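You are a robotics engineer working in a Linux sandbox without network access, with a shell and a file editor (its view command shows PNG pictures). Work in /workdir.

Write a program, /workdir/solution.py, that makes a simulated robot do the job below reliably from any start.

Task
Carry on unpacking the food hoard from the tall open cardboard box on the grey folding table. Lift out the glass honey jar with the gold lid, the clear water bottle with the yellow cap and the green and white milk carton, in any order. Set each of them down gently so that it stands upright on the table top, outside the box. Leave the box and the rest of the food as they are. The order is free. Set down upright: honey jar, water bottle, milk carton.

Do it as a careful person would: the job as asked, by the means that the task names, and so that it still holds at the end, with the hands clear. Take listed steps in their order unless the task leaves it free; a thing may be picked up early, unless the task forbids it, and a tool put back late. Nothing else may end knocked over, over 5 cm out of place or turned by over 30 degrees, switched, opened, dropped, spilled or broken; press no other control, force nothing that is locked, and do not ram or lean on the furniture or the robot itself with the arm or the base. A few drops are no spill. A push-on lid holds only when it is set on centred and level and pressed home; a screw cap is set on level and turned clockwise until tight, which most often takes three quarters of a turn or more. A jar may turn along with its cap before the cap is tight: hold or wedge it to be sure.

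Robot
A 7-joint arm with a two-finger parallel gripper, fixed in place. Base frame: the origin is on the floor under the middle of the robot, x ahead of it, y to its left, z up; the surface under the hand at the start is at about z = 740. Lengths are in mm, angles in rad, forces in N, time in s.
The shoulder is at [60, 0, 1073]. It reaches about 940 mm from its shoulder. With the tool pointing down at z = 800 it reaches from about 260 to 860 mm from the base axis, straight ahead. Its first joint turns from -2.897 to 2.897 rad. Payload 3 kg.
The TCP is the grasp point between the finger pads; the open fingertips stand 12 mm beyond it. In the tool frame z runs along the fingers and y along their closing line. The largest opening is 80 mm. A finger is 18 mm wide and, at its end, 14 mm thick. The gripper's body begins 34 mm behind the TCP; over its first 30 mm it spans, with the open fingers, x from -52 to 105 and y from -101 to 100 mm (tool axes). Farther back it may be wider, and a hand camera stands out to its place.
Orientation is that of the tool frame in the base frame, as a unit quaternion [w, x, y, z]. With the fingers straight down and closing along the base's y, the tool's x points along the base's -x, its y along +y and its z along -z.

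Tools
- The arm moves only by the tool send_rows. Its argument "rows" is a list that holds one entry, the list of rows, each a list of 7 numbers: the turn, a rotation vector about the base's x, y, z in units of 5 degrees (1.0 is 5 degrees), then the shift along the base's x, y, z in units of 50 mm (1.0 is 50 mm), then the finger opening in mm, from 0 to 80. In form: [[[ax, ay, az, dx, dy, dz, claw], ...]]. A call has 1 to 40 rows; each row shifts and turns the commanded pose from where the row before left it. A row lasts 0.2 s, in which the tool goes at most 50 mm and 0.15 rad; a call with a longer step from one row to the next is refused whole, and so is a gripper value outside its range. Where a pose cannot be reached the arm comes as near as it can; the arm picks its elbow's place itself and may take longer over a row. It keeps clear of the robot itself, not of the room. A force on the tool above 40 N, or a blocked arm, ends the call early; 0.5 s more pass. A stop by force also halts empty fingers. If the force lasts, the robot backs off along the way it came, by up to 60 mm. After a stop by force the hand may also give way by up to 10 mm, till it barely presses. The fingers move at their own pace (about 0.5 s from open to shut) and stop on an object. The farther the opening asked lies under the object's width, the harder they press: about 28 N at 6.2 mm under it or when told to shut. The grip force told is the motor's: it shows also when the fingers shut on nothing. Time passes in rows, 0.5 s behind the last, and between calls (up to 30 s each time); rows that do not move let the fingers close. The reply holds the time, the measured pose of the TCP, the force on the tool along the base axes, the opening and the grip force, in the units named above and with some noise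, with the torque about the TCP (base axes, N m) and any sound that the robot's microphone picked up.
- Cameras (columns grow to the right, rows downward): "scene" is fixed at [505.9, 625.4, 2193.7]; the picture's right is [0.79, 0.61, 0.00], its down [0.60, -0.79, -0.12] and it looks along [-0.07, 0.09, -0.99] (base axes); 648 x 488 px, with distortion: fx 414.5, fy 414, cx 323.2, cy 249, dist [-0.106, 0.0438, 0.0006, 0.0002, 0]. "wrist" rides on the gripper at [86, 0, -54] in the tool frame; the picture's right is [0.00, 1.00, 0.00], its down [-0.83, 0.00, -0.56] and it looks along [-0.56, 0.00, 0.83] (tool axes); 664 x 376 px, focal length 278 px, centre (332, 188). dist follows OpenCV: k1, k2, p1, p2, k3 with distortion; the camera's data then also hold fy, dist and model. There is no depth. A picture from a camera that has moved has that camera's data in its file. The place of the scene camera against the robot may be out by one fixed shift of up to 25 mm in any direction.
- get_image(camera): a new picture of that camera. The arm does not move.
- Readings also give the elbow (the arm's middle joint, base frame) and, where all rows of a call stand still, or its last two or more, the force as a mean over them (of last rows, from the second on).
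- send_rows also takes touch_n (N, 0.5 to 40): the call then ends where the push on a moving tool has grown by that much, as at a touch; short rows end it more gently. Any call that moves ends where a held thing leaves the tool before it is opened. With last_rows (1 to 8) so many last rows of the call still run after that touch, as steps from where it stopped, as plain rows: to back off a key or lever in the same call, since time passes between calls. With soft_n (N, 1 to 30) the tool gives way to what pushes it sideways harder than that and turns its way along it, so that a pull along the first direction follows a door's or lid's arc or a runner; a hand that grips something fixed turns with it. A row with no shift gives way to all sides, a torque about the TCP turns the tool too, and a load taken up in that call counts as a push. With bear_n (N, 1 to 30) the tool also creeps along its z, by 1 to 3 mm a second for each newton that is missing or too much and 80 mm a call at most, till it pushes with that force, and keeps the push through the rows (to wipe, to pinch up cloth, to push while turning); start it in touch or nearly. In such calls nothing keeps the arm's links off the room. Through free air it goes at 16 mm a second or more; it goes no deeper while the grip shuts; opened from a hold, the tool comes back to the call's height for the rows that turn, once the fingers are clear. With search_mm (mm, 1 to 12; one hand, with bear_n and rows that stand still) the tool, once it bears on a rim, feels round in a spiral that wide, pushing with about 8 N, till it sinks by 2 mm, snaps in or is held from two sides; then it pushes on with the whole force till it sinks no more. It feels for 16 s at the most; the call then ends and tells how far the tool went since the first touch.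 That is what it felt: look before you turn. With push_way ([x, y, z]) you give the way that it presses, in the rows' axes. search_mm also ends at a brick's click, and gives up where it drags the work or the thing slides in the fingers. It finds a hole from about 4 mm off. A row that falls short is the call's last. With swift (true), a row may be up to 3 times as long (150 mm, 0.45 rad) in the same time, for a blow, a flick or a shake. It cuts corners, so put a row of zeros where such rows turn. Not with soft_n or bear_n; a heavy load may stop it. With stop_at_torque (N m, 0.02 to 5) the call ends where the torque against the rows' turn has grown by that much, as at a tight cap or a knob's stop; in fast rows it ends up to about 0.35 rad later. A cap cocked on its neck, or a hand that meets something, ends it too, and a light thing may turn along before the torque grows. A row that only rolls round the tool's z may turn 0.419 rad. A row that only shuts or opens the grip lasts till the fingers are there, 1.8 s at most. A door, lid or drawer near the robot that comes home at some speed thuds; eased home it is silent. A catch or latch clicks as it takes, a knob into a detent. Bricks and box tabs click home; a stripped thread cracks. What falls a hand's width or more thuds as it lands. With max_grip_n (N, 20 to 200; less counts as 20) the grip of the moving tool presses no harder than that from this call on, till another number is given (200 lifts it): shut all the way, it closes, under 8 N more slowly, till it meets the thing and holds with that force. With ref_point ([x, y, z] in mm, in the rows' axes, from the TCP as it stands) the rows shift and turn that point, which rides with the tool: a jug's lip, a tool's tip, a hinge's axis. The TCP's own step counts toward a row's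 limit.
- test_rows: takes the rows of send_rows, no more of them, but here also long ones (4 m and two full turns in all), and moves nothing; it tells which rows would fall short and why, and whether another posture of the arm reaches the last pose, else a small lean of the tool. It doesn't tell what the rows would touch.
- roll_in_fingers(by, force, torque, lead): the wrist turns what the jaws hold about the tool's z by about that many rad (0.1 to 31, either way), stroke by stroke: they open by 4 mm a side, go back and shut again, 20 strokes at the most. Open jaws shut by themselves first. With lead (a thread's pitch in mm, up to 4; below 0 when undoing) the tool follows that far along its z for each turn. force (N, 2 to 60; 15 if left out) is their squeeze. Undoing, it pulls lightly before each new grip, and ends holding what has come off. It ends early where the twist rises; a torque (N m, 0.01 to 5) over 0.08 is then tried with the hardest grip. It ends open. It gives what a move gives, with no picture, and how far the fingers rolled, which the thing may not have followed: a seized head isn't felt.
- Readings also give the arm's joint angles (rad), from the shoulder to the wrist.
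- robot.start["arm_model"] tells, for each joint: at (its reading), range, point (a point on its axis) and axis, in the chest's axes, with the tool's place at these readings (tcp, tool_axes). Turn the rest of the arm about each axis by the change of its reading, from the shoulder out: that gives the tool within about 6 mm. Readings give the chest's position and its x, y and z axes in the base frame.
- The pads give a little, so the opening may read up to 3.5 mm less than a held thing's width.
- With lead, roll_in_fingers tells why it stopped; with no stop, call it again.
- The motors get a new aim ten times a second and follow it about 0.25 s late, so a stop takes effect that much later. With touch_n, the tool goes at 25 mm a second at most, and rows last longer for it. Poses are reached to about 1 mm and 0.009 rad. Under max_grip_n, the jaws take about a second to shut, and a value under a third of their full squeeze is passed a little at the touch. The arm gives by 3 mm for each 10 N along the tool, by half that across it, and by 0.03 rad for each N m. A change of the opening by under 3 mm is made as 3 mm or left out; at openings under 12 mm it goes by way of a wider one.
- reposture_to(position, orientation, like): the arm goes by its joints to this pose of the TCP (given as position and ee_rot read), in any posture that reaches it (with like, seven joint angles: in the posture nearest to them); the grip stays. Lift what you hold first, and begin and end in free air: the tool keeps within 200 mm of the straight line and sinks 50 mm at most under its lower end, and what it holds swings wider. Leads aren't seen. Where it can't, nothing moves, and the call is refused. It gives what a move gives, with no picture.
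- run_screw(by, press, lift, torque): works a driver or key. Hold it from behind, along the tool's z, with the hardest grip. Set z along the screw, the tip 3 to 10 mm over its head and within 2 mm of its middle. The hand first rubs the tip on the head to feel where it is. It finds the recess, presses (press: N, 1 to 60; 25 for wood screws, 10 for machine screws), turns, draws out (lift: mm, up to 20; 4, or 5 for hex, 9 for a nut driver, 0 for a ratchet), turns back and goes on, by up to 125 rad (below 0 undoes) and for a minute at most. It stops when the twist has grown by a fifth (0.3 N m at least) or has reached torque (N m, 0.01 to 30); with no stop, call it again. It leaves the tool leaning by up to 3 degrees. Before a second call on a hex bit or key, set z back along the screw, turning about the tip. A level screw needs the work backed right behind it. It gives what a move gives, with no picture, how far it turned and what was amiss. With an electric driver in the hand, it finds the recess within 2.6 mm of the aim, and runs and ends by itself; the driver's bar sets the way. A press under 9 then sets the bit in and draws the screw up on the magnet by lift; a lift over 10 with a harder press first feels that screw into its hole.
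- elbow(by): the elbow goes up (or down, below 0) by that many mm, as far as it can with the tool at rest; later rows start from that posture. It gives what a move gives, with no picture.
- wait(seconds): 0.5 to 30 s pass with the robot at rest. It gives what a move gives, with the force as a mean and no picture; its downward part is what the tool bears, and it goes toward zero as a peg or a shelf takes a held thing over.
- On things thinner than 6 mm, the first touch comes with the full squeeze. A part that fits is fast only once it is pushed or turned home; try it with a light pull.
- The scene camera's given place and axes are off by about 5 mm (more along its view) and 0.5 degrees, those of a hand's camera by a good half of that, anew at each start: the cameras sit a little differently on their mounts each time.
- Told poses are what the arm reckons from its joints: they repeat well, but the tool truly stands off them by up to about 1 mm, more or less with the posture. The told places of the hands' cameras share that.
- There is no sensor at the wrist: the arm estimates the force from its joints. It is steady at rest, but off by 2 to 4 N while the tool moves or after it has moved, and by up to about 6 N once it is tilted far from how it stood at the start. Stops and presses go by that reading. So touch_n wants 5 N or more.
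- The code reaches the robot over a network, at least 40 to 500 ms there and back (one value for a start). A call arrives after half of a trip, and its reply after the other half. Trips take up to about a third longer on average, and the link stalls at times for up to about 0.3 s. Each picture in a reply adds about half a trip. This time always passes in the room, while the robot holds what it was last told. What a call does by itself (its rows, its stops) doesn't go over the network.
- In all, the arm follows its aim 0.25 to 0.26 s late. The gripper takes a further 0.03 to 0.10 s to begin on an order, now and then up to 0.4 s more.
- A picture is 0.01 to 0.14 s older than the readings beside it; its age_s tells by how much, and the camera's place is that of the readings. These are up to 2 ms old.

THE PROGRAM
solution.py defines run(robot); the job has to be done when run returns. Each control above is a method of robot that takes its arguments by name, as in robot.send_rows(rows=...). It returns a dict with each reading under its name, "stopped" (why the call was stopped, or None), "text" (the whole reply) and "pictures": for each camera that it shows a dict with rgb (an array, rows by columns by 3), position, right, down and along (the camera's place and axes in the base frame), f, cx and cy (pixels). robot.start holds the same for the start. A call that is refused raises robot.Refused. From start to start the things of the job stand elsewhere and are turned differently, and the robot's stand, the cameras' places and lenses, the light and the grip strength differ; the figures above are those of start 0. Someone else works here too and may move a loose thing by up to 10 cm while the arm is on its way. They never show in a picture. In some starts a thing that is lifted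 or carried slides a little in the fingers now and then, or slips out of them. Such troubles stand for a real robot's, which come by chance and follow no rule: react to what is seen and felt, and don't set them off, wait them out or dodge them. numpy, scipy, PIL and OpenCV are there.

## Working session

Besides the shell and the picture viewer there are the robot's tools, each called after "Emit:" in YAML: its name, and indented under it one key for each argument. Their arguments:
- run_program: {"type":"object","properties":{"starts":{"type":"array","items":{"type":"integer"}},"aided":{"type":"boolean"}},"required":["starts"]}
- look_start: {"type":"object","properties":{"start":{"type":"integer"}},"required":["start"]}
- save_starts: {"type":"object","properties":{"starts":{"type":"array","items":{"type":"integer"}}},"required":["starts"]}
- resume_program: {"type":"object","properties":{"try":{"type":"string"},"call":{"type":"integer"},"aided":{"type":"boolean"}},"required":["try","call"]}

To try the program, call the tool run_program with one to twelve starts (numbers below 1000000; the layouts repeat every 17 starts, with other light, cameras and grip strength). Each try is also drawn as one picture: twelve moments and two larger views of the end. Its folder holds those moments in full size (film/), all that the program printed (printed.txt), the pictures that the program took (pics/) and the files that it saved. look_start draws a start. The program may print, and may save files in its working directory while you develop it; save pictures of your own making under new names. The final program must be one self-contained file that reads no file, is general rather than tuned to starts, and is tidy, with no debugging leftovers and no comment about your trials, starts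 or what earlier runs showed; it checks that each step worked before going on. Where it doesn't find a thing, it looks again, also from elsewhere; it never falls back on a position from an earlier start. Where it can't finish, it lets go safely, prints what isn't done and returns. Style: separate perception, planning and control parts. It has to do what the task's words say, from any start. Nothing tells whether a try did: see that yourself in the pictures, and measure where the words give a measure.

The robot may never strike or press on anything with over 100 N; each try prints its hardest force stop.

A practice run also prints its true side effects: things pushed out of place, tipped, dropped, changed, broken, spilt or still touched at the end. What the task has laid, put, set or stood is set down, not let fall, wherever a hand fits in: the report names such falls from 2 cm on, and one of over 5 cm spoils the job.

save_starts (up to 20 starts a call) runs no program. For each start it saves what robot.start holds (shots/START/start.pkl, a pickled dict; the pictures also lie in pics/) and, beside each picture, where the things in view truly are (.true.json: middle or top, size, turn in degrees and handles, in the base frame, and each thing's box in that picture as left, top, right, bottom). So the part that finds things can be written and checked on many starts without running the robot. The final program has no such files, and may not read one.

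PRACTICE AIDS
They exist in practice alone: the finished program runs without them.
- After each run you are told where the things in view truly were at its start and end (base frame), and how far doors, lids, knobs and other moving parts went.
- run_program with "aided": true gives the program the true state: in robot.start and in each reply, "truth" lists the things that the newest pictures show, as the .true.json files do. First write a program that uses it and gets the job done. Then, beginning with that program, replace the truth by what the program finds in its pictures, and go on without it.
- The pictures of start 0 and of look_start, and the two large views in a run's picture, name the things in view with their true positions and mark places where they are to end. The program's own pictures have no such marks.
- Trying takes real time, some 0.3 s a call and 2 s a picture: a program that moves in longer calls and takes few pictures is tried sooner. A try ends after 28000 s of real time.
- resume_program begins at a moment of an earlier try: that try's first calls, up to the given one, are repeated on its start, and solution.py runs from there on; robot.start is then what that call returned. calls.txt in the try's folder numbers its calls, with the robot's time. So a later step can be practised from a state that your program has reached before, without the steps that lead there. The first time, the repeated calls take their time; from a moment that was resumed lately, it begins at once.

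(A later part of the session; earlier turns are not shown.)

```bash
cd /workdir; ls; ls dev dev/src runs; cat dev/src/00_head.py dev/src/10_see.py
```

```text
dev
pics
runs
shots
solution.py
start0
dev:
aided_main.py
cam.py
data.py
explib.py
src
testplan.py
testsee.py
truthstub.py

dev/src:
00_head.py
10_see.py
20_plan.py
30_hand.py

runs:
002_start12
006_start12
007_start12
008_start0
008_start1
008_start6
009_start0
009_start2
009_start4
009_start5
009_start6
009_start7
010_start12
"""Lift the honey jar, the water bottle and the milk carton out of the box and stand them on the table.

Lengths are in mm, angles in rad, forces in N; places are in the robot's base frame.
"""
import itertools
from dataclasses import dataclass, replace

import cv2
import numpy as np
from scipy import ndimage, optimize
from scipy.spatial.transform import Rotation

# ======================================================================================
# The things
# ======================================================================================

TABLE_Z = 740.0
UP = np.array([0.0, 0.0, 1.0])


def heading_vector(angle):
    angle = np.asarray(angle, float)
    return np.stack([np.cos(angle), np.sin(angle), np.zeros_like(angle)], -1)


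def wrap(angle, period=2 * np.pi):
    return (angle + period / 2) % period - period / 2


def prism(centre, yaw, half_length, half_width, radius, low, high):
    """An upright prism over a rectangle that is grown by a radius."""
    return [centre[0], centre[1], yaw, half_length, half_width, radius, low, high]


def clearance(centres, sizes, prisms):
    """Least distance between bodies and upright prisms, for each pose.

    centres is (poses, bodies, 3); sizes gives each body as an upright cylinder with a rounded skin:
    (radius, half height, skin).
    """
    least = np.full(len(centres), np.inf)
    for x, y, yaw, half_length, half_width, radius, low, high in prisms:
        dx, dy = centres[..., 0] - x, centres[..., 1] - y
        u = np.abs(dx * np.cos(yaw) + dy * np.sin(yaw)) - half_length
        v = np.abs(dy * np.cos(yaw) - dx * np.sin(yaw)) - half_width
        level = np.hypot(np.maximum(u, 0), np.maximum(v, 0)) + np.minimum(np.maximum(u, v), 0) - radius - sizes[:, 0]
        upright = np.abs(centres[..., 2] - (low + high) / 2) - (high - low) / 2 - sizes[:, 1]
        gap = np.hypot(np.maximum(level, 0), np.maximum(upright, 0)) + np.minimum(np.maximum(level, upright), 0)
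        least = np.minimum(least, (gap - sizes[:, 2]).min(1))
    return least


@dataclass(frozen=True)
class Kind:
    name: str
    height: float        # from the foot to the top of the lid or cap
    parts: tuple         # (half length, half width, radius, low, high) above the foot
    grip_width: float
    grip_depths: tuple   # deepest and shallowest place of the pads' middle under the top

    @property
    def is_round(self):
        return self.parts[0][0] == 0

    @property
    def radius(self):
        half_length, half_width, radius = self.parts[0][:3]
        return float(np.hypot(half_length, half_width)) + radius


JAR = Kind("honey jar", 100.0, ((0, 0, 35, 0, 72), (0, 0, 30, 72, 100)), 70.0, (31.0, 9.0))
BOTTLE = Kind("water bottle", 217.0, ((0, 0, 32, 0, 160), (0, 0, 23, 160, 183), (0, 0, 16, 183, 217)),
              31.0, (23.0, 9.0))
CARTON = Kind("milk carton", 207.0, ((45, 30.5, 0, 0, 190), (0, 0, 15, 190, 207)), 61.0, (34.0, 14.0))
KINDS = (JAR, BOTTLE, CARTON)


@dataclass(frozen=True)
class Thing:
    kind: Kind
    top: np.ndarray      # middle of the top of its lid or cap
    yaw: float = 0.0     # heading of its long side

    @property
    def foot_z(self):
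        return self.top[2] - self.kind.height

    def prisms(self):
        return [prism(self.top, self.yaw, a, b, r, self.foot_z + low, self.foot_z + high)
                for a, b, r, low, high in self.kind.parts]

    def gap_to(self, prisms):
        """Least distance between the thing's body and the prisms."""
        a, b, radius, low, high = self.kind.parts[0]
        outline = {(u * a, v * b) for u in np.linspace(-1, 1, 13) for v in np.linspace(-1, 1, 9) if max(abs(u), abs(v)) == 1}
        ahead, side = heading_vector(self.yaw), heading_vector(self.yaw + np.pi / 2)
        middle = self.top + ((low + high) / 2 - self.kind.height) * UP
        centres = np.array([middle + u * ahead + v * side for u, v in outline])
        return clearance(centres[None], np.tile([radius, (high - low) / 2, 0.0], (len(centres), 1)), prisms)[0]


@dataclass(frozen=True)
class Box:
    """The open box; its lid lies folded out flat, with the tuck flap standing up at its edge."""
    centre: np.ndarray   # middle of the opening, at the height of the rim
    lid_heading: float

    HEIGHT, HALF_WIDTH, HALF_LENGTH, LID_WIDTH, FLAP_HEIGHT, WALL = 290.0, 74.0, 156.0, 142.0, 36.0, 4.0

    def local(self, points):
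        offset = np.asarray(points)[..., :2] - self.centre[:2]
        c, s = np.cos(self.lid_heading), np.sin(self.lid_heading)
        return offset[..., 0] * c + offset[..., 1] * s, offset[..., 1] * c - offset[..., 0] * s

    def holds(self, point):
        across, along = self.local(point)
        return abs(across) < self.HALF_WIDTH and abs(along) < self.HALF_LENGTH

    def prisms(self):
        w, n, t, rim = self.HALF_WIDTH, self.HALF_LENGTH, self.WALL / 2, self.centre[2]
        floor = rim - self.HEIGHT
        slabs = [(w - t, 0, t, n, floor, rim), (t - w, 0, t, n, floor, rim),
                 (0, n - t, w, t, floor, rim), (0, t - n, w, t, floor, rim),
                 (w + self.LID_WIDTH / 2, 0, self.LID_WIDTH / 2, n + 6, rim - 8, rim),
                 (w + self.LID_WIDTH, 0, 8, n + 6, rim - 8, rim + self.FLAP_HEIGHT),
                 (-w - 17, 0, 17, 32, rim - 35, rim)]
        out, side = heading_vector(self.lid_heading), heading_vector(self.lid_heading + np.pi / 2)
        return [prism(self.centre + u * out + v * side, self.lid_heading, a, b, 0, low, high)
                for u, v, a, b, low, high in slabs]


# ======================================================================================
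# Perception
# ======================================================================================

def ramp(values, low, high):
    return np.clip((values - low) / (high - low), 0.0, 1.0).astype(np.float32)


def white_balanced(rgb):
    """Scales the colours so that the bright, nearly grey surfaces (table, fingers) are grey."""
    rgb = rgb.astype(np.float32)
    high, low = rgb.max(2), rgb.min(2)
    grey = (high - low < 0.24 * high) & (high > 90) & (high < 250)
    if grey.mean() > 0.02:
        reference = np.median(rgb[grey] / rgb[grey].mean(1, keepdims=True), axis=0)
        rgb = rgb / np.where(high[..., None] >= 253, 1.0, reference).astype(np.float32)
    return rgb


class View:
    """One picture with its camera, and how much each pixel looks like the materials of the job."""

    def __init__(self, picture):
        self.position = np.array(picture["position"], float)
        self.axes = np.array([picture["right"], picture["down"], picture["along"]], float)
        self.focal = np.array([picture["f"], picture.get("fy", picture["f"])], float)
        self.middle = np.array([picture["cx"], picture["cy"]], float) - 0.5
        self.distortion = np.array(picture.get("dist", np.zeros(5)), float)
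        self.rgb = cv2.GaussianBlur(white_balanced(picture["rgb"]), (0, 0), 0.7)
        self.seen = np.ones(self.rgb.shape[:2], np.float32)
        red, green, blue = self.rgb.transpose(2, 0, 1)
        hue, saturation, value = cv2.cvtColor(self.rgb, cv2.COLOR_RGB2HSV).transpose(2, 0, 1)
        self.saturation, self.value = saturation, value
        self.yellowness = np.minimum(red, green) - blue - 0.8 * np.abs(red - green)
        self.greenness = green - np.maximum(red, blue) - np.maximum(red - blue, 0)
        self.warmth = red - blue
        self.yellow = ramp(self.yellowness / (value + 40), 0.07, 0.15)
        self.green = ramp(self.greenness / (value + 40), 0.08, 0.2)
        self.card = (ramp(hue, 10, 18) * ramp(hue, 46, 39) * ramp(saturation, 0.14, 0.24)
                     * ramp(saturation, 0.8, 0.68) * ramp(value, 12, 30))

    def hide_fingers(self, position, rotation, opening):
        """Marks the pixels that the fingers cover as not seen."""
        for side in (-1, 1):
            corners = [(x, side * (opening / 2 + y), z) for x in (-15, 15)
                       for y, z in ((-5, 17), (21, 17), (-5, -10), (24, -5), (2, -34), (42, -34))]
            hull = cv2.convexHull(self.project(position + rotation.apply(corners)).astype(np.int32))
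            cv2.fillConvexPoly(self.seen, hull, 0.0)

    def project(self, points):
        """Pixels of points; those behind the camera or far off its view land outside the picture."""
        local = (np.asarray(points, float) - self.position) @ self.axes.T
        depth = np.maximum(local[..., 2], 1e-3)
        x, y = np.clip(local[..., 0] / depth, -2, 2), np.clip(local[..., 1] / depth, -2, 2)
        k1, k2, p1, p2, k3 = self.distortion
        r2 = np.minimum(x * x + y * y, 1.5)
        scale = 1 + r2 * (k1 + r2 * (k2 + r2 * k3))
        bent = [x * scale + 2 * p1 * x * y + p2 * (r2 + 2 * x * x), y * scale + p1 * (r2 + 2 * y * y) + 2 * p2 * x * y]
        return np.stack(bent, -1) * self.focal + self.middle

    @staticmethod
    def sample(image, pixels):
        """Values of an image at a two-dimensional array of pixels; zero outside it."""
        return cv2.remap(image, pixels.astype(np.float32), None, cv2.INTER_LINEAR)


class Grid:
    """A level square of cells around a point."""

    def __init__(self, centre, half_size, cell):
        self.cell = cell
        steps = np.arange(-half_size, half_size + cell / 2, cell)
        self.xy = np.stack(np.meshgrid(centre[0] + steps, centre[1] + steps), -1)

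    def at(self, z):
        return np.dstack([self.xy, np.full(self.xy.shape[:2], float(z))])

    def offsets(self, half_size):
        """Offsets in x and y of a filter's cells from its middle."""
        steps = self.cell * np.arange(-int(half_size / self.cell), int(half_size / self.cell) + 1)
        return np.meshgrid(steps, steps)


def mean_under(image, seen, region):
    """Mean of the seen part of an image under a region laid on each cell, and the share that is seen."""
    kernel = (region / region.sum()).astype(np.float32)
    share = cv2.filter2D(seen, -1, kernel, borderType=cv2.BORDER_CONSTANT)
    return cv2.filter2D(image * seen, -1, kernel, borderType=cv2.BORDER_CONSTANT) / np.maximum(share, 0.05), share


def fit_outline(outline, guess, views, material, searches, stiffness):
    """Fits a model's outline to the places where a material ends.

    outline(parameters, view) gives points and their outward directions; searches are the distances
    (mm) within which an edge is sought, round by round; stiffness ties each parameter to its guess.
    Returns the parameters and the share of the outline in sight that lies on an edge.
    """
    parameters, support = np.array(guess, float), 0.0
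    for search in searches:
        edges = [find_edges(*outline(parameters, view), view, material(view), search) for view in views]
        frozen = parameters.copy()

        def misfit(trial):
            return np.concatenate([np.sum((view.project(outline(trial, view, frozen)[0][index]) - pixels) * normals, 1)
                                   for view, (index, pixels, normals, _) in zip(views, edges)])

        if sum(len(edge[0]) for edge in edges) < 12:
            return parameters, 0.0
        parameters = optimize.least_squares(lambda trial: np.concatenate([misfit(trial), (trial - guess) * stiffness]),
                                            parameters, loss="cauchy", f_scale=0.25 * search + 0.3, max_nfev=25).x
        support = np.sum(np.abs(misfit(parameters)) < 1.5) / sum(edge[3] for edge in edges)
    return parameters, support


def find_edges(points, outward, view, material, search):
    """Where the material falls off most steeply near each point of an outline."""
    pixels = view.project(points)
    across = view.project(points + np.cross(UP, outward)) - pixels
    normals = np.stack([across[:, 1], -across[:, 0]], 1) / np.maximum(np.linalg.norm(across, axis=1, keepdims=True), 1e-6)
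    normals *= np.sign(np.sum(normals * (view.project(points + outward) - pixels), 1, keepdims=True))
    reach = max(search * view.focal[0] / np.linalg.norm(points.mean(0) - view.position), 2.0)
    steps = np.arange(-np.ceil(reach) - 1, np.ceil(reach) + 1.1, 0.25)
    lines = pixels[:, None] + steps[:, None] * normals[:, None]
    profile = View.sample(material, lines)
    fall = profile[:, :-8] - profile[:, 8:]
    best = np.argmax(fall * (1 - 0.3 * (steps[4:-4] / reach) ** 2), 1)
    strength = fall[np.arange(len(fall)), best]
    in_sight = View.sample(view.seen, lines).min(1) > 0.99
    index = np.flatnonzero(in_sight & (strength > 7) & (best > 0) & (best < fall.shape[1] - 1))
    return index, lines[index, best[index] + 4], normals[index], int(in_sight.sum())


def rectangle_outline(half_length, half_width, count):
    """Points on a rectangle's four sides and their outward directions, as (along, across) pairs."""
    run = np.linspace(-0.88, 0.88, count)
    ones = np.ones(count)
    points = np.concatenate([np.column_stack(pair) for pair in ((ones, run), (-ones, run), (run, ones), (run, -ones))])
    return points * [half_length, half_width], np.trunc(points)


class CapFinder:
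    """Finds a thing by its round yellow or gold top."""

    def __init__(self, kind, radius, height):
        self.kind, self.radius, self.height = kind, radius, height
        self.depth = 0.0                                   # of the face that is sought, under the top
        self.inside, self.outside = (0.45 * radius, radius - 1.0), (radius + 3.0, radius + 11.0)

    @staticmethod
    def colour(view):
        return view.yellow

    def _outline(self, top, view, frozen=None):
        outward = heading_vector(np.linspace(0, 2 * np.pi, 48, endpoint=False))
        faces_camera = outward @ (view.position - (top if frozen is None else frozen)) > self.radius
        return top + self.radius * outward - self.height * faces_camera[:, None] * UP, outward

    def refine(self, thing, views, searches=(6.0, 3.0, 1.5), z_stiffness=0.05):
        top, support = fit_outline(self._outline, thing.top, views, lambda view: view.yellowness, searches,
                                   np.array([0.01, 0.01, z_stiffness]))
        return replace(thing, top=top), support

    def guess(self, face, views):
        return Thing(self.kind, face)


class CartonFinder:
    """Finds the carton by its green top face."""

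    def __init__(self):
        self.kind = CARTON
        self.half_length, self.half_width, _, _, body_height = CARTON.parts[0]
        self.depth = CARTON.height - body_height
        self.inside, self.outside = (20.0, 30.0), (56.0, 68.0)

    @staticmethod
    def colour(view):
        return view.green

    def _outline(self, parameters, view, frozen=None):
        points, outward = rectangle_outline(self.half_length, self.half_width, 14)
        plane = heading_vector([parameters[3] / 50, parameters[3] / 50 + np.pi / 2])
        return parameters[:3] + points @ plane, outward @ plane

    def refine(self, thing, views, searches=(8.0, 4.0, 2.0, 1.5), z_stiffness=0.05):
        guess = np.append(thing.top - self.depth * UP, thing.yaw * 50)
        fitted, support = fit_outline(self._outline, guess, views, lambda view: view.greenness, searches,
                                      np.array([0.01, 0.01, z_stiffness, 0.01]))
        return replace(thing, top=fitted[:3] + self.depth * UP, yaw=fitted[3] / 50), support

    def guess(self, face, views):
        def contrast(yaw):
            total = 0.0
            for view in views:
                points, outward = self._outline(np.append(face, yaw * 50), view)
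                colour = View.sample(view.green, view.project([points - 5 * outward, points + 7 * outward]))
                total += np.sum(colour[0] - colour[1])
            return total
        return Thing(CARTON, face + self.depth * UP, max(np.radians(np.arange(0, 180, 5)), key=contrast))


FINDERS = {JAR: CapFinder(JAR, 30.0, 14.0), BOTTLE: CapFinder(BOTTLE, 16.0, 13.0), CARTON: CartonFinder()}
LEAST_SUPPORT = 0.5


def find_thing(kind, views, grid, tops):
    """Seeks a thing with its top at one of some heights over a grid; returns it or None."""
    finder = FINDERS[kind]
    distance = np.hypot(*grid.offsets(finder.outside[1]))
    inside, outside = [((distance >= low) & (distance <= high)) for low, high in (finder.inside, finder.outside)]
    best, face = 0.0, None
    for top in tops:
        points = grid.at(top - finder.depth)
        total = weight = 0.0
        for view in views:
            pixels = view.project(points)
            colour, seen = View.sample(finder.colour(view), pixels), View.sample(view.seen, pixels)
            within, share = mean_under(colour, seen, inside)
            total = total + share * (within - mean_under(colour, seen, outside)[0])
            weight = weight + share
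        score = total / np.maximum(weight, min(len(views), 1.6))
        if score.max() > best:
            best, face = score.max(), points.reshape(-1, 3)[np.argmax(score)]
    if best < 0.35:
        return None
    thing, support = finder.refine(finder.guess(face, views), views)
    return thing if support > LEAST_SUPPORT else None


def match_box(view, grid):
    """The box that best explains the cardboard in one view, and how well (0 to 1)."""
    points = grid.at(TABLE_Z + Box.HEIGHT)
    pixels = view.project(points)
    card, seen = View.sample(view.card, pixels), View.sample(view.seen, pixels)
    lit = np.percentile(view.value[view.card > 0.8], 75) if (view.card > 0.8).any() else 255.0
    value = View.sample(view.value, pixels) / lit
    lid = card * ramp(value, 0.45, 0.7)
    goods = View.sample(np.maximum(view.yellow, view.green), pixels)
    hollow = np.maximum(card * ramp(value, 0.75, 0.5), goods)
    x, y = grid.offsets(290.0)
    best, box = -1.0, None
    for heading in np.radians(np.arange(0, 360, 6)):
        across, along = Box(np.zeros(3), heading).local(np.dstack([x, y]))
        off = np.maximum(np.abs(along) - Box.HALF_LENGTH, np.abs(across - Box.LID_WIDTH / 2) - Box.HALF_WIDTH - Box.LID_WIDTH / 2)
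        on_lid, lid_share = mean_under(lid, seen, (off < 0) & (across > Box.HALF_WIDTH))
        within, share = mean_under(hollow - lid, seen, (off < 0) & (across < Box.HALF_WIDTH))
        around = mean_under(card, seen, (off > 3) & (off < 40))[0]
        score = (on_lid + within - around) / 1.7 * ramp(np.minimum(share, lid_share), 0.2, 0.7)
        if score.max() > best:
            best, box = score.max(), Box(points.reshape(-1, 3)[np.argmax(score)], heading)
    return box, best


def refine_box(box, views):
    """Fits the outer edge of the box's rim in views from over its opening; None if it is not there."""
    points, outward = rectangle_outline(Box.HALF_WIDTH, Box.HALF_LENGTH, 24)
    free = (outward[:, 0] < 1) & ((outward[:, 0] == 0) | (np.abs(points[:, 1]) > 45))

    def outline(parameters, view, frozen=None):
        plane = heading_vector([parameters[3] / 150, parameters[3] / 150 + np.pi / 2])
        return parameters[:3] + points[free] @ plane, outward[free] @ plane

    fitted, support = fit_outline(outline, np.append(box.centre, box.lid_heading * 150), views,
                                  lambda view: 60 * view.card, (16.0, 8.0, 4.0, 3.0), np.array([0.01, 0.01, 0.5, 0.01]))
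    return Box(fitted[:3], fitted[3] / 150) if support > 0.35 else None


class TableMap:
    """How far each place on the table top is from its edge and from everything that is not bare table."""

    def __init__(self, views, around):
        self.grid = Grid(around, 1000.0, 5.0)
        self.room = np.max([self._room(view) for view in views], axis=0)

    def _room(self, view):
        bare = View.sample(self._bare(view), view.project(self.grid.at(TABLE_Z))) > 0.9
        parts, _ = ndimage.label(bare)
        areas = np.bincount(parts.ravel()) * self.grid.cell ** 2
        return ndimage.distance_transform_edt(bare & (areas[parts] > 200.0 ** 2)) * self.grid.cell

    @staticmethod
    def _bare(view):
        """Smooth, grey, bright pixels, with the specks and stains among them."""
        shade = np.log(cv2.GaussianBlur(view.value, (0, 0), 0.8) + 10)
        edges = np.hypot(cv2.Sobel(shade, -1, 1, 0), cv2.Sobel(shade, -1, 0, 1)) / 8 > 0.022
        grey = (view.saturation < 0.2) & (view.seen > 0)
        if not (grey & (view.value > 60)).any():
            return np.zeros_like(view.seen)
        grey &= view.value > 0.42 * np.percentile(view.value[grey & (view.value > 60)], 70)
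        flaws, count = ndimage.label(ndimage.binary_dilation(edges | ~grey))
        scale = (view.position[2] - TABLE_Z) / view.focal[0]
        sizes = np.array([0] + [max(part.stop - part.start for part in flaw) for flaw in ndimage.find_objects(flaws)])
        coloured = np.bincount(flaws[(view.saturation > 0.25) | (view.seen == 0)], minlength=count + 1) > 0
        harmless = (sizes * scale < 60.0) & ~coloured
        harmless[0] = True
        return harmless[flaws].astype(np.float32)

    def spots(self, least_room):
        """Places, a finger's width apart, that have this much room, and their room."""
        xy, room = self.grid.xy[::4, ::4], self.room[::4, ::4]
        return xy[room > least_room], room[room > least_room]

    def room_at(self, point):
        column, row = np.rint((point[:2] - self.grid.xy[0, 0]) / self.grid.cell).astype(int)
        return self.room[row, column]
```

```bash
cd /workdir; cat dev/src/20_plan.py dev/src/30_hand.py
```

```text
# ======================================================================================
# Planning
# ======================================================================================
# A pose is [x, y, z, heading, lean]: the TCP, the heading of the hand's camera side, and how far
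# the fingers lean from straight down toward that heading. The closing line is always level.

PAD_MIDDLE, PAD_HALF = 3.0, 9.0      # the pads' middle beyond the TCP, and half their side
FULL_OPENING = 80.0
HOVER = 70.0                         # height above a grasp from which the hand comes down


def tool_axes(poses):
    """Rotation matrices (columns: the tool's x, y, z) of poses."""
    poses = np.asarray(poses, float)
    ahead, lean = heading_vector(poses[..., 3]), poses[..., 4:5]
    z = ahead * np.sin(lean) - UP * np.cos(lean)
    x = ahead * np.cos(lean) + UP * np.sin(lean)
    return np.stack([x, np.cross(z, x), z], -1)


def shifted(pose, shift):
    return np.concatenate([pose[:3] + shift, pose[3:]])


def poses_along(waypoints, step=20.0):
    """Poses at short intervals on the straight legs between waypoints."""
    poses = [np.asarray(waypoints[0], float)[None]]
    for a, b in zip(waypoints, waypoints[1:]):
        length = max(np.linalg.norm(b[:3] - a[:3]), 150 * np.abs(b[3:] - a[3:]).max())
        poses.append(np.linspace(a, b, int(length / step) + 2)[1:])
    return np.concatenate(poses)


def lattice(xs, ys, zs, skin):
    return np.array([[x, y, z, skin] for x in xs for y in ys for z in zs], float)


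class ArmModel:
    """Reach and bulk of the arm with its elbow up."""

    REACH_MARGIN, JOINT_MARGIN = 14.0, 0.12
    # Balls (x, y, z, radius) in the tool frame: the back of the hand, and its front in outline or in detail.
    HAND_BACK = np.concatenate([lattice((55, 72, 90), (0,), (-55,), 24), lattice((-42,), (-42,), (-128,), 36),
                                lattice((0,), (0,), (-120, -155, -195, -235), 54)])
    HAND_OUTLINE = np.concatenate([lattice((0,), (-52, 52), (0, -20), 19), lattice((-40,), (0,), (-65,), 36),
                                   lattice((0,), np.linspace(-78, 78, 7), (-62,), 34)])
    HAND_DETAIL = np.concatenate([lattice((-20, -7, 7, 20), np.linspace(-100, 100, 17), (-34,), 3),
                                  lattice((-26, 26), np.linspace(-100, 100, 11), (-55, -80), 3),
                                  lattice((-53, -36), (-30, 0, 30), (-44, -64, -86), 3)])
    FINGER = ((12, 16), (3, 16), (-5, 17), (-23, 28))      # thickness along the tool's z
    # Balls (back along the forearm, to its left, radius) from the wrist on.
    FOREARM = np.array([(0, 0, 66), (60, 0, 64), (130, 0, 64), (200, 0, 66), (270, 0, 70), (340, 0, 80),
                        (0, 80, 58), (60, 85, 48), (130, 70, 46)], float)

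    def __init__(self, start):
        model = start["arm_model"]
        points = np.array(model["point"]) + np.array(start["chest position"])
        tcp = np.array(model["tcp"]) + np.array(start["chest position"])
        self.shoulder, self.ranges = points[1], np.array(model["range"])
        self.upper = np.linalg.norm(points[3] - points[1])
        self.fore = np.linalg.norm(points[5] - points[3])
        self.fore_bend = np.arccos(np.dot(points[5] - points[3], model["axis"][4]) / self.fore)
        to_wrist, tool_z = points[5] - tcp, np.array(model["tool_axes"][2])
        self.tool_length = -np.dot(to_wrist, tool_z)
        self.wrist_offset = np.linalg.norm(to_wrist + self.tool_length * tool_z)

    def bearing(self, points):
        offset = np.asarray(points)[..., :2] - self.shoulder[:2]
        return np.arctan2(offset[..., 1], offset[..., 0])

    def _posture(self, poses):
        """The wrist, the forearm's axis, the wrist's axis and whether the arm gets there."""
        axes = tool_axes(poses)
        z = axes[..., 2]
        hub = poses[:, :3] - self.tool_length * z
        outward = heading_vector(self.bearing(hub))
        outward -= z * np.sum(outward * z, 1, keepdims=True)
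        outward /= np.linalg.norm(outward, axis=1, keepdims=True)
        wrist = hub - self.wrist_offset * outward
        span = wrist - self.shoulder
        distance = np.linalg.norm(span, axis=1)
        cosine = (self.fore ** 2 + distance ** 2 - self.upper ** 2) / (2 * self.fore * distance)
        rise = np.arcsin(span[:, 2] / distance) - np.arccos(np.clip(cosine, -1, 1)) - self.fore_bend
        forearm = heading_vector(self.bearing(wrist)) * np.cos(rise)[:, None] + UP * np.sin(rise)[:, None]
        bend = np.arctan2(np.sum(forearm * outward, 1), np.sum(forearm * z, 1))
        twist = -np.pi - (poses[:, 3] - self.bearing(hub))
        reached = ((distance < self.upper + self.fore - self.REACH_MARGIN) & (distance > 0.38 * (self.upper + self.fore))
                   & (bend > self.ranges[5, 0] + 2 * self.JOINT_MARGIN)
                   & (twist > self.ranges[6, 0] + self.JOINT_MARGIN) & (twist < self.ranges[6, 1] - self.JOINT_MARGIN))
        return wrist, forearm, np.cross(outward, z), reached

    def reaches(self, poses):
        return self._posture(np.atleast_2d(poses))[3]

    def clearance(self, poses, prisms, opening=None):
        """Clearance of the whole arm, minus infinity where it does not reach; in detail if an opening is given."""
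        poses = np.atleast_2d(poses)
        front = [self.HAND_OUTLINE] if opening is None else [self.HAND_DETAIL] + [
            lattice((-PAD_HALF, 0, PAD_HALF), side * (opening / 2 + np.linspace(0, thick, 6)), (z,), 0)
            for side in (-1, 1) for z, thick in self.FINGER]
        hand = np.concatenate([self.HAND_BACK, *front])
        wrist, forearm, left, reached = self._posture(poses)
        centres = np.concatenate([poses[:, None, :3] + hand[:, :3] @ tool_axes(poses).transpose(0, 2, 1),
                                  wrist[:, None] - self.FOREARM[:, :1] * forearm[:, None]
                                  + self.FOREARM[:, 1:2] * left[:, None]], axis=1)
        radii = np.concatenate([hand[:, 3], self.FOREARM[:, 2]])
        gaps = np.full(len(poses), -np.inf)
        if reached.any():
            gaps[reached] = clearance(centres[reached], np.column_stack([0 * radii, 0 * radii, radii]), prisms)
        return gaps


@dataclass(frozen=True)
class Grasp:
    thing: Thing
    pose: np.ndarray
    opening: float
    shortfall: float     # how much shallower than the best it holds the thing
    stops_at_rim: bool   # the box's rim keeps the fingers from going deeper

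    @property
    def hang(self):
        """How far the thing's foot is under the TCP."""
        return self.pose[2] - self.thing.foot_z

    def carried_to(self, pose):
        """The thing when the hand has taken it to a pose."""
        turn = pose[3] - self.pose[3]
        offset = Rotation.from_rotvec(turn * UP).apply(self.thing.top - self.pose[:3])
        return replace(self.thing, top=pose[:3] + offset, yaw=self.thing.yaw + turn)

    def load_clearance(self, poses, prisms):
        kind = self.thing.kind
        half_length, half_width = kind.parts[0][:2]
        offsets = np.array([0.0] if kind.is_round else [-half_length / 2, half_length / 2])
        radius = kind.radius if kind.is_round else np.hypot(half_length / 2, half_width)
        middle = poses[:, :3] + (kind.height / 2 - self.hang) * UP
        centres = middle[:, None] + offsets[:, None] * heading_vector(poses[:, 3])[:, None]
        return clearance(centres, np.array([[radius, kind.height / 2, 0.0]] * len(offsets)), prisms)


@dataclass(frozen=True)
class Transfer:
    grasp: Grasp
    route: list          # poses from the lifted pose to just above the place
    place: np.ndarray    # the pose at which the thing stands on the table
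    merit: float


def obstacles(box, things):
    return box.prisms() + [part for thing in things for part in thing.prisms()]


class GraspPlanner:
    """Finds how a thing can be held and lifted straight up."""

    LEANS = np.radians(np.arange(0, 51, 5))
    OVERFLY = 35.0       # gap between a carried thing's foot and what it passes over
    EASING = 15.0        # a thing that is shifted by this much still stands on what bore it

    def __init__(self, arm):
        self.arm = arm

    def _headings(self, thing):
        bearing = self.arm.bearing(thing.top)
        if thing.kind.is_round:
            return bearing + np.radians([0, -15, 15, -30, -60, -90, -120])
        nearest = bearing + wrap(thing.yaw - bearing, np.pi)
        return np.array([nearest, nearest - np.pi])

    def deepest(self, thing, heading, lean, box, others):
        """The deepest grasp with this heading and lean, or None."""
        kind = thing.kind
        finger = tool_axes([0, 0, 0, heading, lean])[:, 2]
        depths = np.arange(kind.grip_depths[0], kind.grip_depths[1] - 0.1, -1.0)
        poses = np.array([[*(thing.top - depth * UP - PAD_MIDDLE * finger), heading, lean] for depth in depths])
        options = []
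        for opening in sorted({min(FULL_OPENING, kind.grip_width + slack) for slack in (24, 11)}, reverse=True):
            clear_of_box = self.arm.clearance(poses, box.prisms(), opening) > 0.9
            clear_of_things = self.arm.clearance(poses, [p for t in (thing, *others) for p in t.prisms()], opening) > 0.9
            for first in np.flatnonzero(clear_of_box & clear_of_things)[:1]:
                at_rim = first > 0 and bool(clear_of_things[first - 1])
                options.append(Grasp(thing, poses[first], opening, depths[0] - depths[first], at_rim))
        return min(options, key=lambda grasp: grasp.shortfall + 2.5 * (grasp.opening < options[0].opening), default=None)

    def lifted(self, grasp, box):
        rise = box.centre[2] + self.OVERFLY - grasp.thing.foot_z if box.holds(grasp.thing.top) else 0.0
        return shifted(grasp.pose, max(rise, HOVER) * UP)

    def grasps(self, thing, box, others):
        """For each lean that serves, from the most upright hand on, the deepest grasp."""
        prisms = obstacles(box, others)
        for lean in self.LEANS:
            best = None
            for heading in self._headings(thing):
                rough = Grasp(thing, np.array([*(thing.top - thing.kind.grip_depths[1] * UP), heading, lean]), 0, 0, False)
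                if not self.arm.reaches(shifted(self.lifted(rough, box), -20 * UP))[0]:
                    continue
                grasp = self.deepest(thing, heading, lean, box, others)
                if grasp is None or (best is not None and grasp.shortfall > best.shortfall - 2.5):
                    continue
                lift = poses_along([grasp.pose, self.lifted(grasp, box)], 15.0)
                if self.arm.clearance(lift, prisms, grasp.opening).min() > 0:
                    best = grasp
                    if best.shortfall < 3:
                        break
            if best is not None:
                yield best

    def easing(self, grasp, box, others):
        """A short level shift away from the wall that makes room for a deeper grasp, or None."""
        if not grasp.stops_at_rim:
            return None
        thing, closing = grasp.thing, tool_axes(grasp.pose)[:, 1]
        for shift in (self.EASING * closing, -self.EASING * closing):
            moved = replace(thing, top=thing.top + shift)
            if moved.gap_to(obstacles(box, others)) > 1.0:
                deeper = self.deepest(moved, grasp.pose[3], grasp.pose[4], box, others)
                if deeper is not None and deeper.shortfall < grasp.shortfall - 5:
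                    return shift
        return None


class TransferPlanner:
    """Chooses places on the table, routes to them, and the order of the things."""

    LEAST_GAP, AMPLE_GAP = 15.0, 55.0
    LAST_DROP = 60.0     # the last part of the way down is plumb

    def __init__(self, arm):
        self.arm = arm
        self.grasping = GraspPlanner(arm)

    def _gaps(self, grasp, poses, prisms):
        return np.minimum(self.arm.clearance(poses, prisms), grasp.load_clearance(poses, prisms))

    def _above(self, places, height):
        """Poses at a height over the places, drawn in toward the robot as far as the reach demands."""
        poses = places.copy()
        poses[:, 2] = height
        for _ in range(8):
            poses[:, :3] -= 20.0 * ~self.arm.reaches(poses)[:, None] * heading_vector(self.arm.bearing(poses))
        return poses

    def route(self, grasp, start, place, prisms):
        """Waypoints from the lifted pose to just above the place, or None."""
        above_all = max(part[7] for part in prisms) + self.grasping.OVERFLY + grasp.hang
        inward = -heading_vector(self.arm.bearing(start))
        for height in sorted({start[2], max(start[2], above_all)}):
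            descent = [self._above(place[None], height)[0], shifted(place, self.LAST_DROP * UP)]
            for draw_in in (0.0, 50.0, 100.0):
                waypoints = [start, shifted(start, draw_in * inward + (height - start[2]) * UP), *descent]
                poses = poses_along(waypoints, 15.0)
                gaps = self._gaps(grasp, poses, prisms)
                over_box = np.linalg.norm(poses[:, :2] - start[:2], axis=1) < 200
                if np.isfinite(gaps[0]) and np.all(gaps > np.where(over_box, min(27.0, gaps[0] - 2), self.LEAST_GAP)):
                    return waypoints
        return None

    def _way_down(self, grasp, places, height, prisms):
        """The least gap on the way down to each place."""
        low, high = places + [0, 0, self.LAST_DROP, 0, 0], self._above(places, height)
        gaps = np.full(len(places), np.inf)
        for poses in (places, high, low, (low + high) / 2, (3 * low + high) / 4, (low + 3 * high) / 4):
            keep = gaps > self.LEAST_GAP
            if keep.any():
                gaps[keep] = np.minimum(gaps[keep], self._gaps(grasp, poses[keep], prisms))
        return gaps

    def places(self, grasp, start, box, table):
        """Poses that stand the thing on free table, with the gaps that the table and the box leave there."""
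        spots, room = table.spots(grasp.thing.kind.radius + self.LEAST_GAP)
        turns = (0.0, -np.pi / 2) if grasp.pose[4] < 0.1 else (0.0,)
        places = np.concatenate([np.column_stack([spots, np.full(len(spots), TABLE_Z + grasp.hang),
                                                  self.arm.bearing(spots) + turn, np.full(len(spots), grasp.pose[4])])
                                 for turn in turns])
        gaps = np.minimum(np.tile(room, len(turns)) - grasp.thing.kind.radius,
                          self._way_down(grasp, places, start[2], box.prisms()))
        return places[gaps > self.LEAST_GAP], gaps[gaps > self.LEAST_GAP]

    def transfers(self, grasp, start, places, gaps, box, others):
        """Transfers to places well apart from each other, the best first."""
        on_table = [part for thing in others if not box.holds(thing.top) for part in thing.prisms()]
        if on_table and len(places):
            gaps = np.minimum(gaps, self._way_down(grasp, places, start[2], on_table))
        distance = np.linalg.norm(places[:, :2] - self.arm.shoulder[:2], axis=1)
        way = np.linalg.norm(places[:, :2] - start[:2], axis=1)
        merit = (np.minimum(gaps, self.AMPLE_GAP) - 0.02 * np.abs(distance - 740) - 0.015 * way - 12 * grasp.pose[4]
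                 - 3 * np.abs(places[:, 3] - grasp.pose[3]))
        merit[gaps <= self.LEAST_GAP] = -np.inf
        for _ in range(12):
            if not np.isfinite(merit).any():
                return
            index = np.argmax(merit)
            route = self.route(grasp, start, places[index], obstacles(box, others))
            if route is not None:
                yield Transfer(grasp, route, places[index], merit[index])
            merit[np.linalg.norm(places[:, :2] - places[index, :2], axis=1) < (30 if route is None else 70)] = -np.inf

    def _options(self, thing, box, neighbours, table):
        """Grasps of a thing, each with its lifted pose, its places and a cost for holding it less deeply."""
        options = []
        for grasp in itertools.islice(self.grasping.grasps(thing, box, neighbours), 0, 5, 2):
            start = self.grasping.lifted(grasp, box)
            cost = 2.0 if self.grasping.easing(grasp, box, neighbours) is not None else grasp.shortfall
            options.append((grasp, start, *self.places(grasp, start, box, table), cost))
        return options

    def sequence(self, waiting, box, standing, table):
        """Transfers for as many of the waiting things as can be had, with deep grasps and ample gaps."""
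        known = {}

        def extend(waiting, placed, width):
            best, best_rank = [], (0, 0.0)
            for thing in waiting:
                rest = [other for other in waiting if other is not thing]
                key = (thing.kind, *(other.kind for other in rest))
                if key not in known:
                    known[key] = self._options(thing, box, rest + standing, table)
                found = [replace(transfer, merit=transfer.merit - 1.5 * cost)
                         for grasp, start, places, gaps, cost in known[key]
                         for transfer in itertools.islice(
                             self.transfers(grasp, start, places, gaps, box, rest + standing + placed), width)]
                for transfer in sorted(found, key=lambda option: -option.merit)[:width + 1 if rest else 1]:
                    steps = [transfer] + extend(rest, placed + [transfer.grasp.carried_to(transfer.place)], 1)
                    merits = [step.merit for step in steps]
                    rank = (len(steps), sum(merits) + min(merits))
                    if rank > best_rank:
                        best, best_rank = steps, rank
            return best

        return extend(list(waiting), [], 3)


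# ======================================================================================
# Control
# ======================================================================================

class Hand:
    """Moves the gripper along poses and keeps the last reading."""

    ROW_TURN, ROW_SHIFT, ROW_TIME, MOST_ROWS = np.radians(5.0), 50.0, 0.2, 40
    SWEEP = 330.0        # a turn by one rad takes as long as a shift by this much

    def __init__(self, robot, arm):
        self.robot, self.arm = robot, arm
        self.reading = robot.start
        self.claw = FULL_OPENING
        self._aim, self._aim_turn = self.position, self.rotation

    @property
    def position(self):
        return np.array(self.reading["position"], float)

    @property
    def rotation(self):
        w, x, y, z = self.reading["ee_rot"]
        return Rotation.from_quat([x, y, z, w])

    @property
    def pose(self):
        """The commanded pose, with the heading counted the way the last joint is wound."""
        x, y, z = self._aim_turn.as_matrix().T
        wound = self.arm.bearing(self._aim) - np.pi - self.reading["joint angles"][6]
        heading = wound + wrap(np.arctan2(y[0], -y[1]) - wound)
        return np.array([*self._aim, heading, np.arctan2(x[2], -z[2])])

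    def _rows(self, poses):
        turns = Rotation.concatenate([self._aim_turn, Rotation.from_matrix(tool_axes(poses))])
        shifts = np.diff(np.vstack([self._aim, poses[:, :3]]), axis=0)
        steps = (turns[1:] * turns[:-1].inv()).as_rotvec()
        return np.column_stack([steps / self.ROW_TURN, shifts / self.ROW_SHIFT, np.full(len(poses), self.claw)]).tolist()

    def _timed(self, waypoints, speed):
        """One pose a row along the waypoints, easing in and out."""
        points = np.array([self.pose, *waypoints])
        legs = np.diff(points, axis=0)
        lengths = np.maximum(np.linalg.norm(legs[:, :3], axis=1), self.SWEEP * np.linalg.norm(legs[:, 3:], axis=1))
        marks = np.concatenate([[0.0], np.cumsum(lengths + 1e-6)])
        count = int(np.ceil(marks[-1] / (speed * self.ROW_TIME))) + 2
        pace = np.minimum(np.minimum(np.arange(1, count + 1), np.arange(count, 0, -1)), 3.0) if count > 4 else np.ones(count)
        along = marks[-1] * np.cumsum(pace) / pace.sum()
        return np.column_stack([np.interp(along, marks, column) for column in points.T])

    def move(self, *waypoints, speed=200.0, touch=None):
        """Goes through the waypoints; returns why it stopped early, or None."""
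        poses = self._timed(waypoints, speed)
        options = {"touch_n": touch} if touch else {}
        for first in range(0, len(poses), self.MOST_ROWS):
            part = poses[first:first + self.MOST_ROWS]
            self.reading = self.robot.send_rows(rows=[self._rows(part)], **options)
            if self.reading["stopped"]:
                self._aim, self._aim_turn = self.position, self.rotation
                return self.reading["stopped"]
            self._aim, self._aim_turn = part[-1, :3], Rotation.from_matrix(tool_axes(part[-1]))
            self._follow_reading()
        return None

    def _follow_reading(self):
        """Lets the reckoned aim drift toward the readings, so that errors do not add up."""
        self._aim = self._aim + 0.4 * (self.position - self._aim)
        self._aim_turn = Rotation.from_rotvec(0.4 * (self.rotation * self._aim_turn.inv()).as_rotvec()) * self._aim_turn

    def grip(self, opening):
        """Sets the fingers and returns the opening that they come to."""
        self.claw = opening
        self.reading = self.robot.send_rows(rows=[[[0, 0, 0, 0, 0, 0, opening]] * 3])
        return self.reading["opening"]

    def weight(self):
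        """What the hand bears, at rest."""
        self.reading = self.robot.wait(seconds=0.5)
        return -self.reading["wrist_force"][2]

    def picture(self, camera="wrist"):
        return self.robot.get_image(camera=camera)["pictures"][camera]
```

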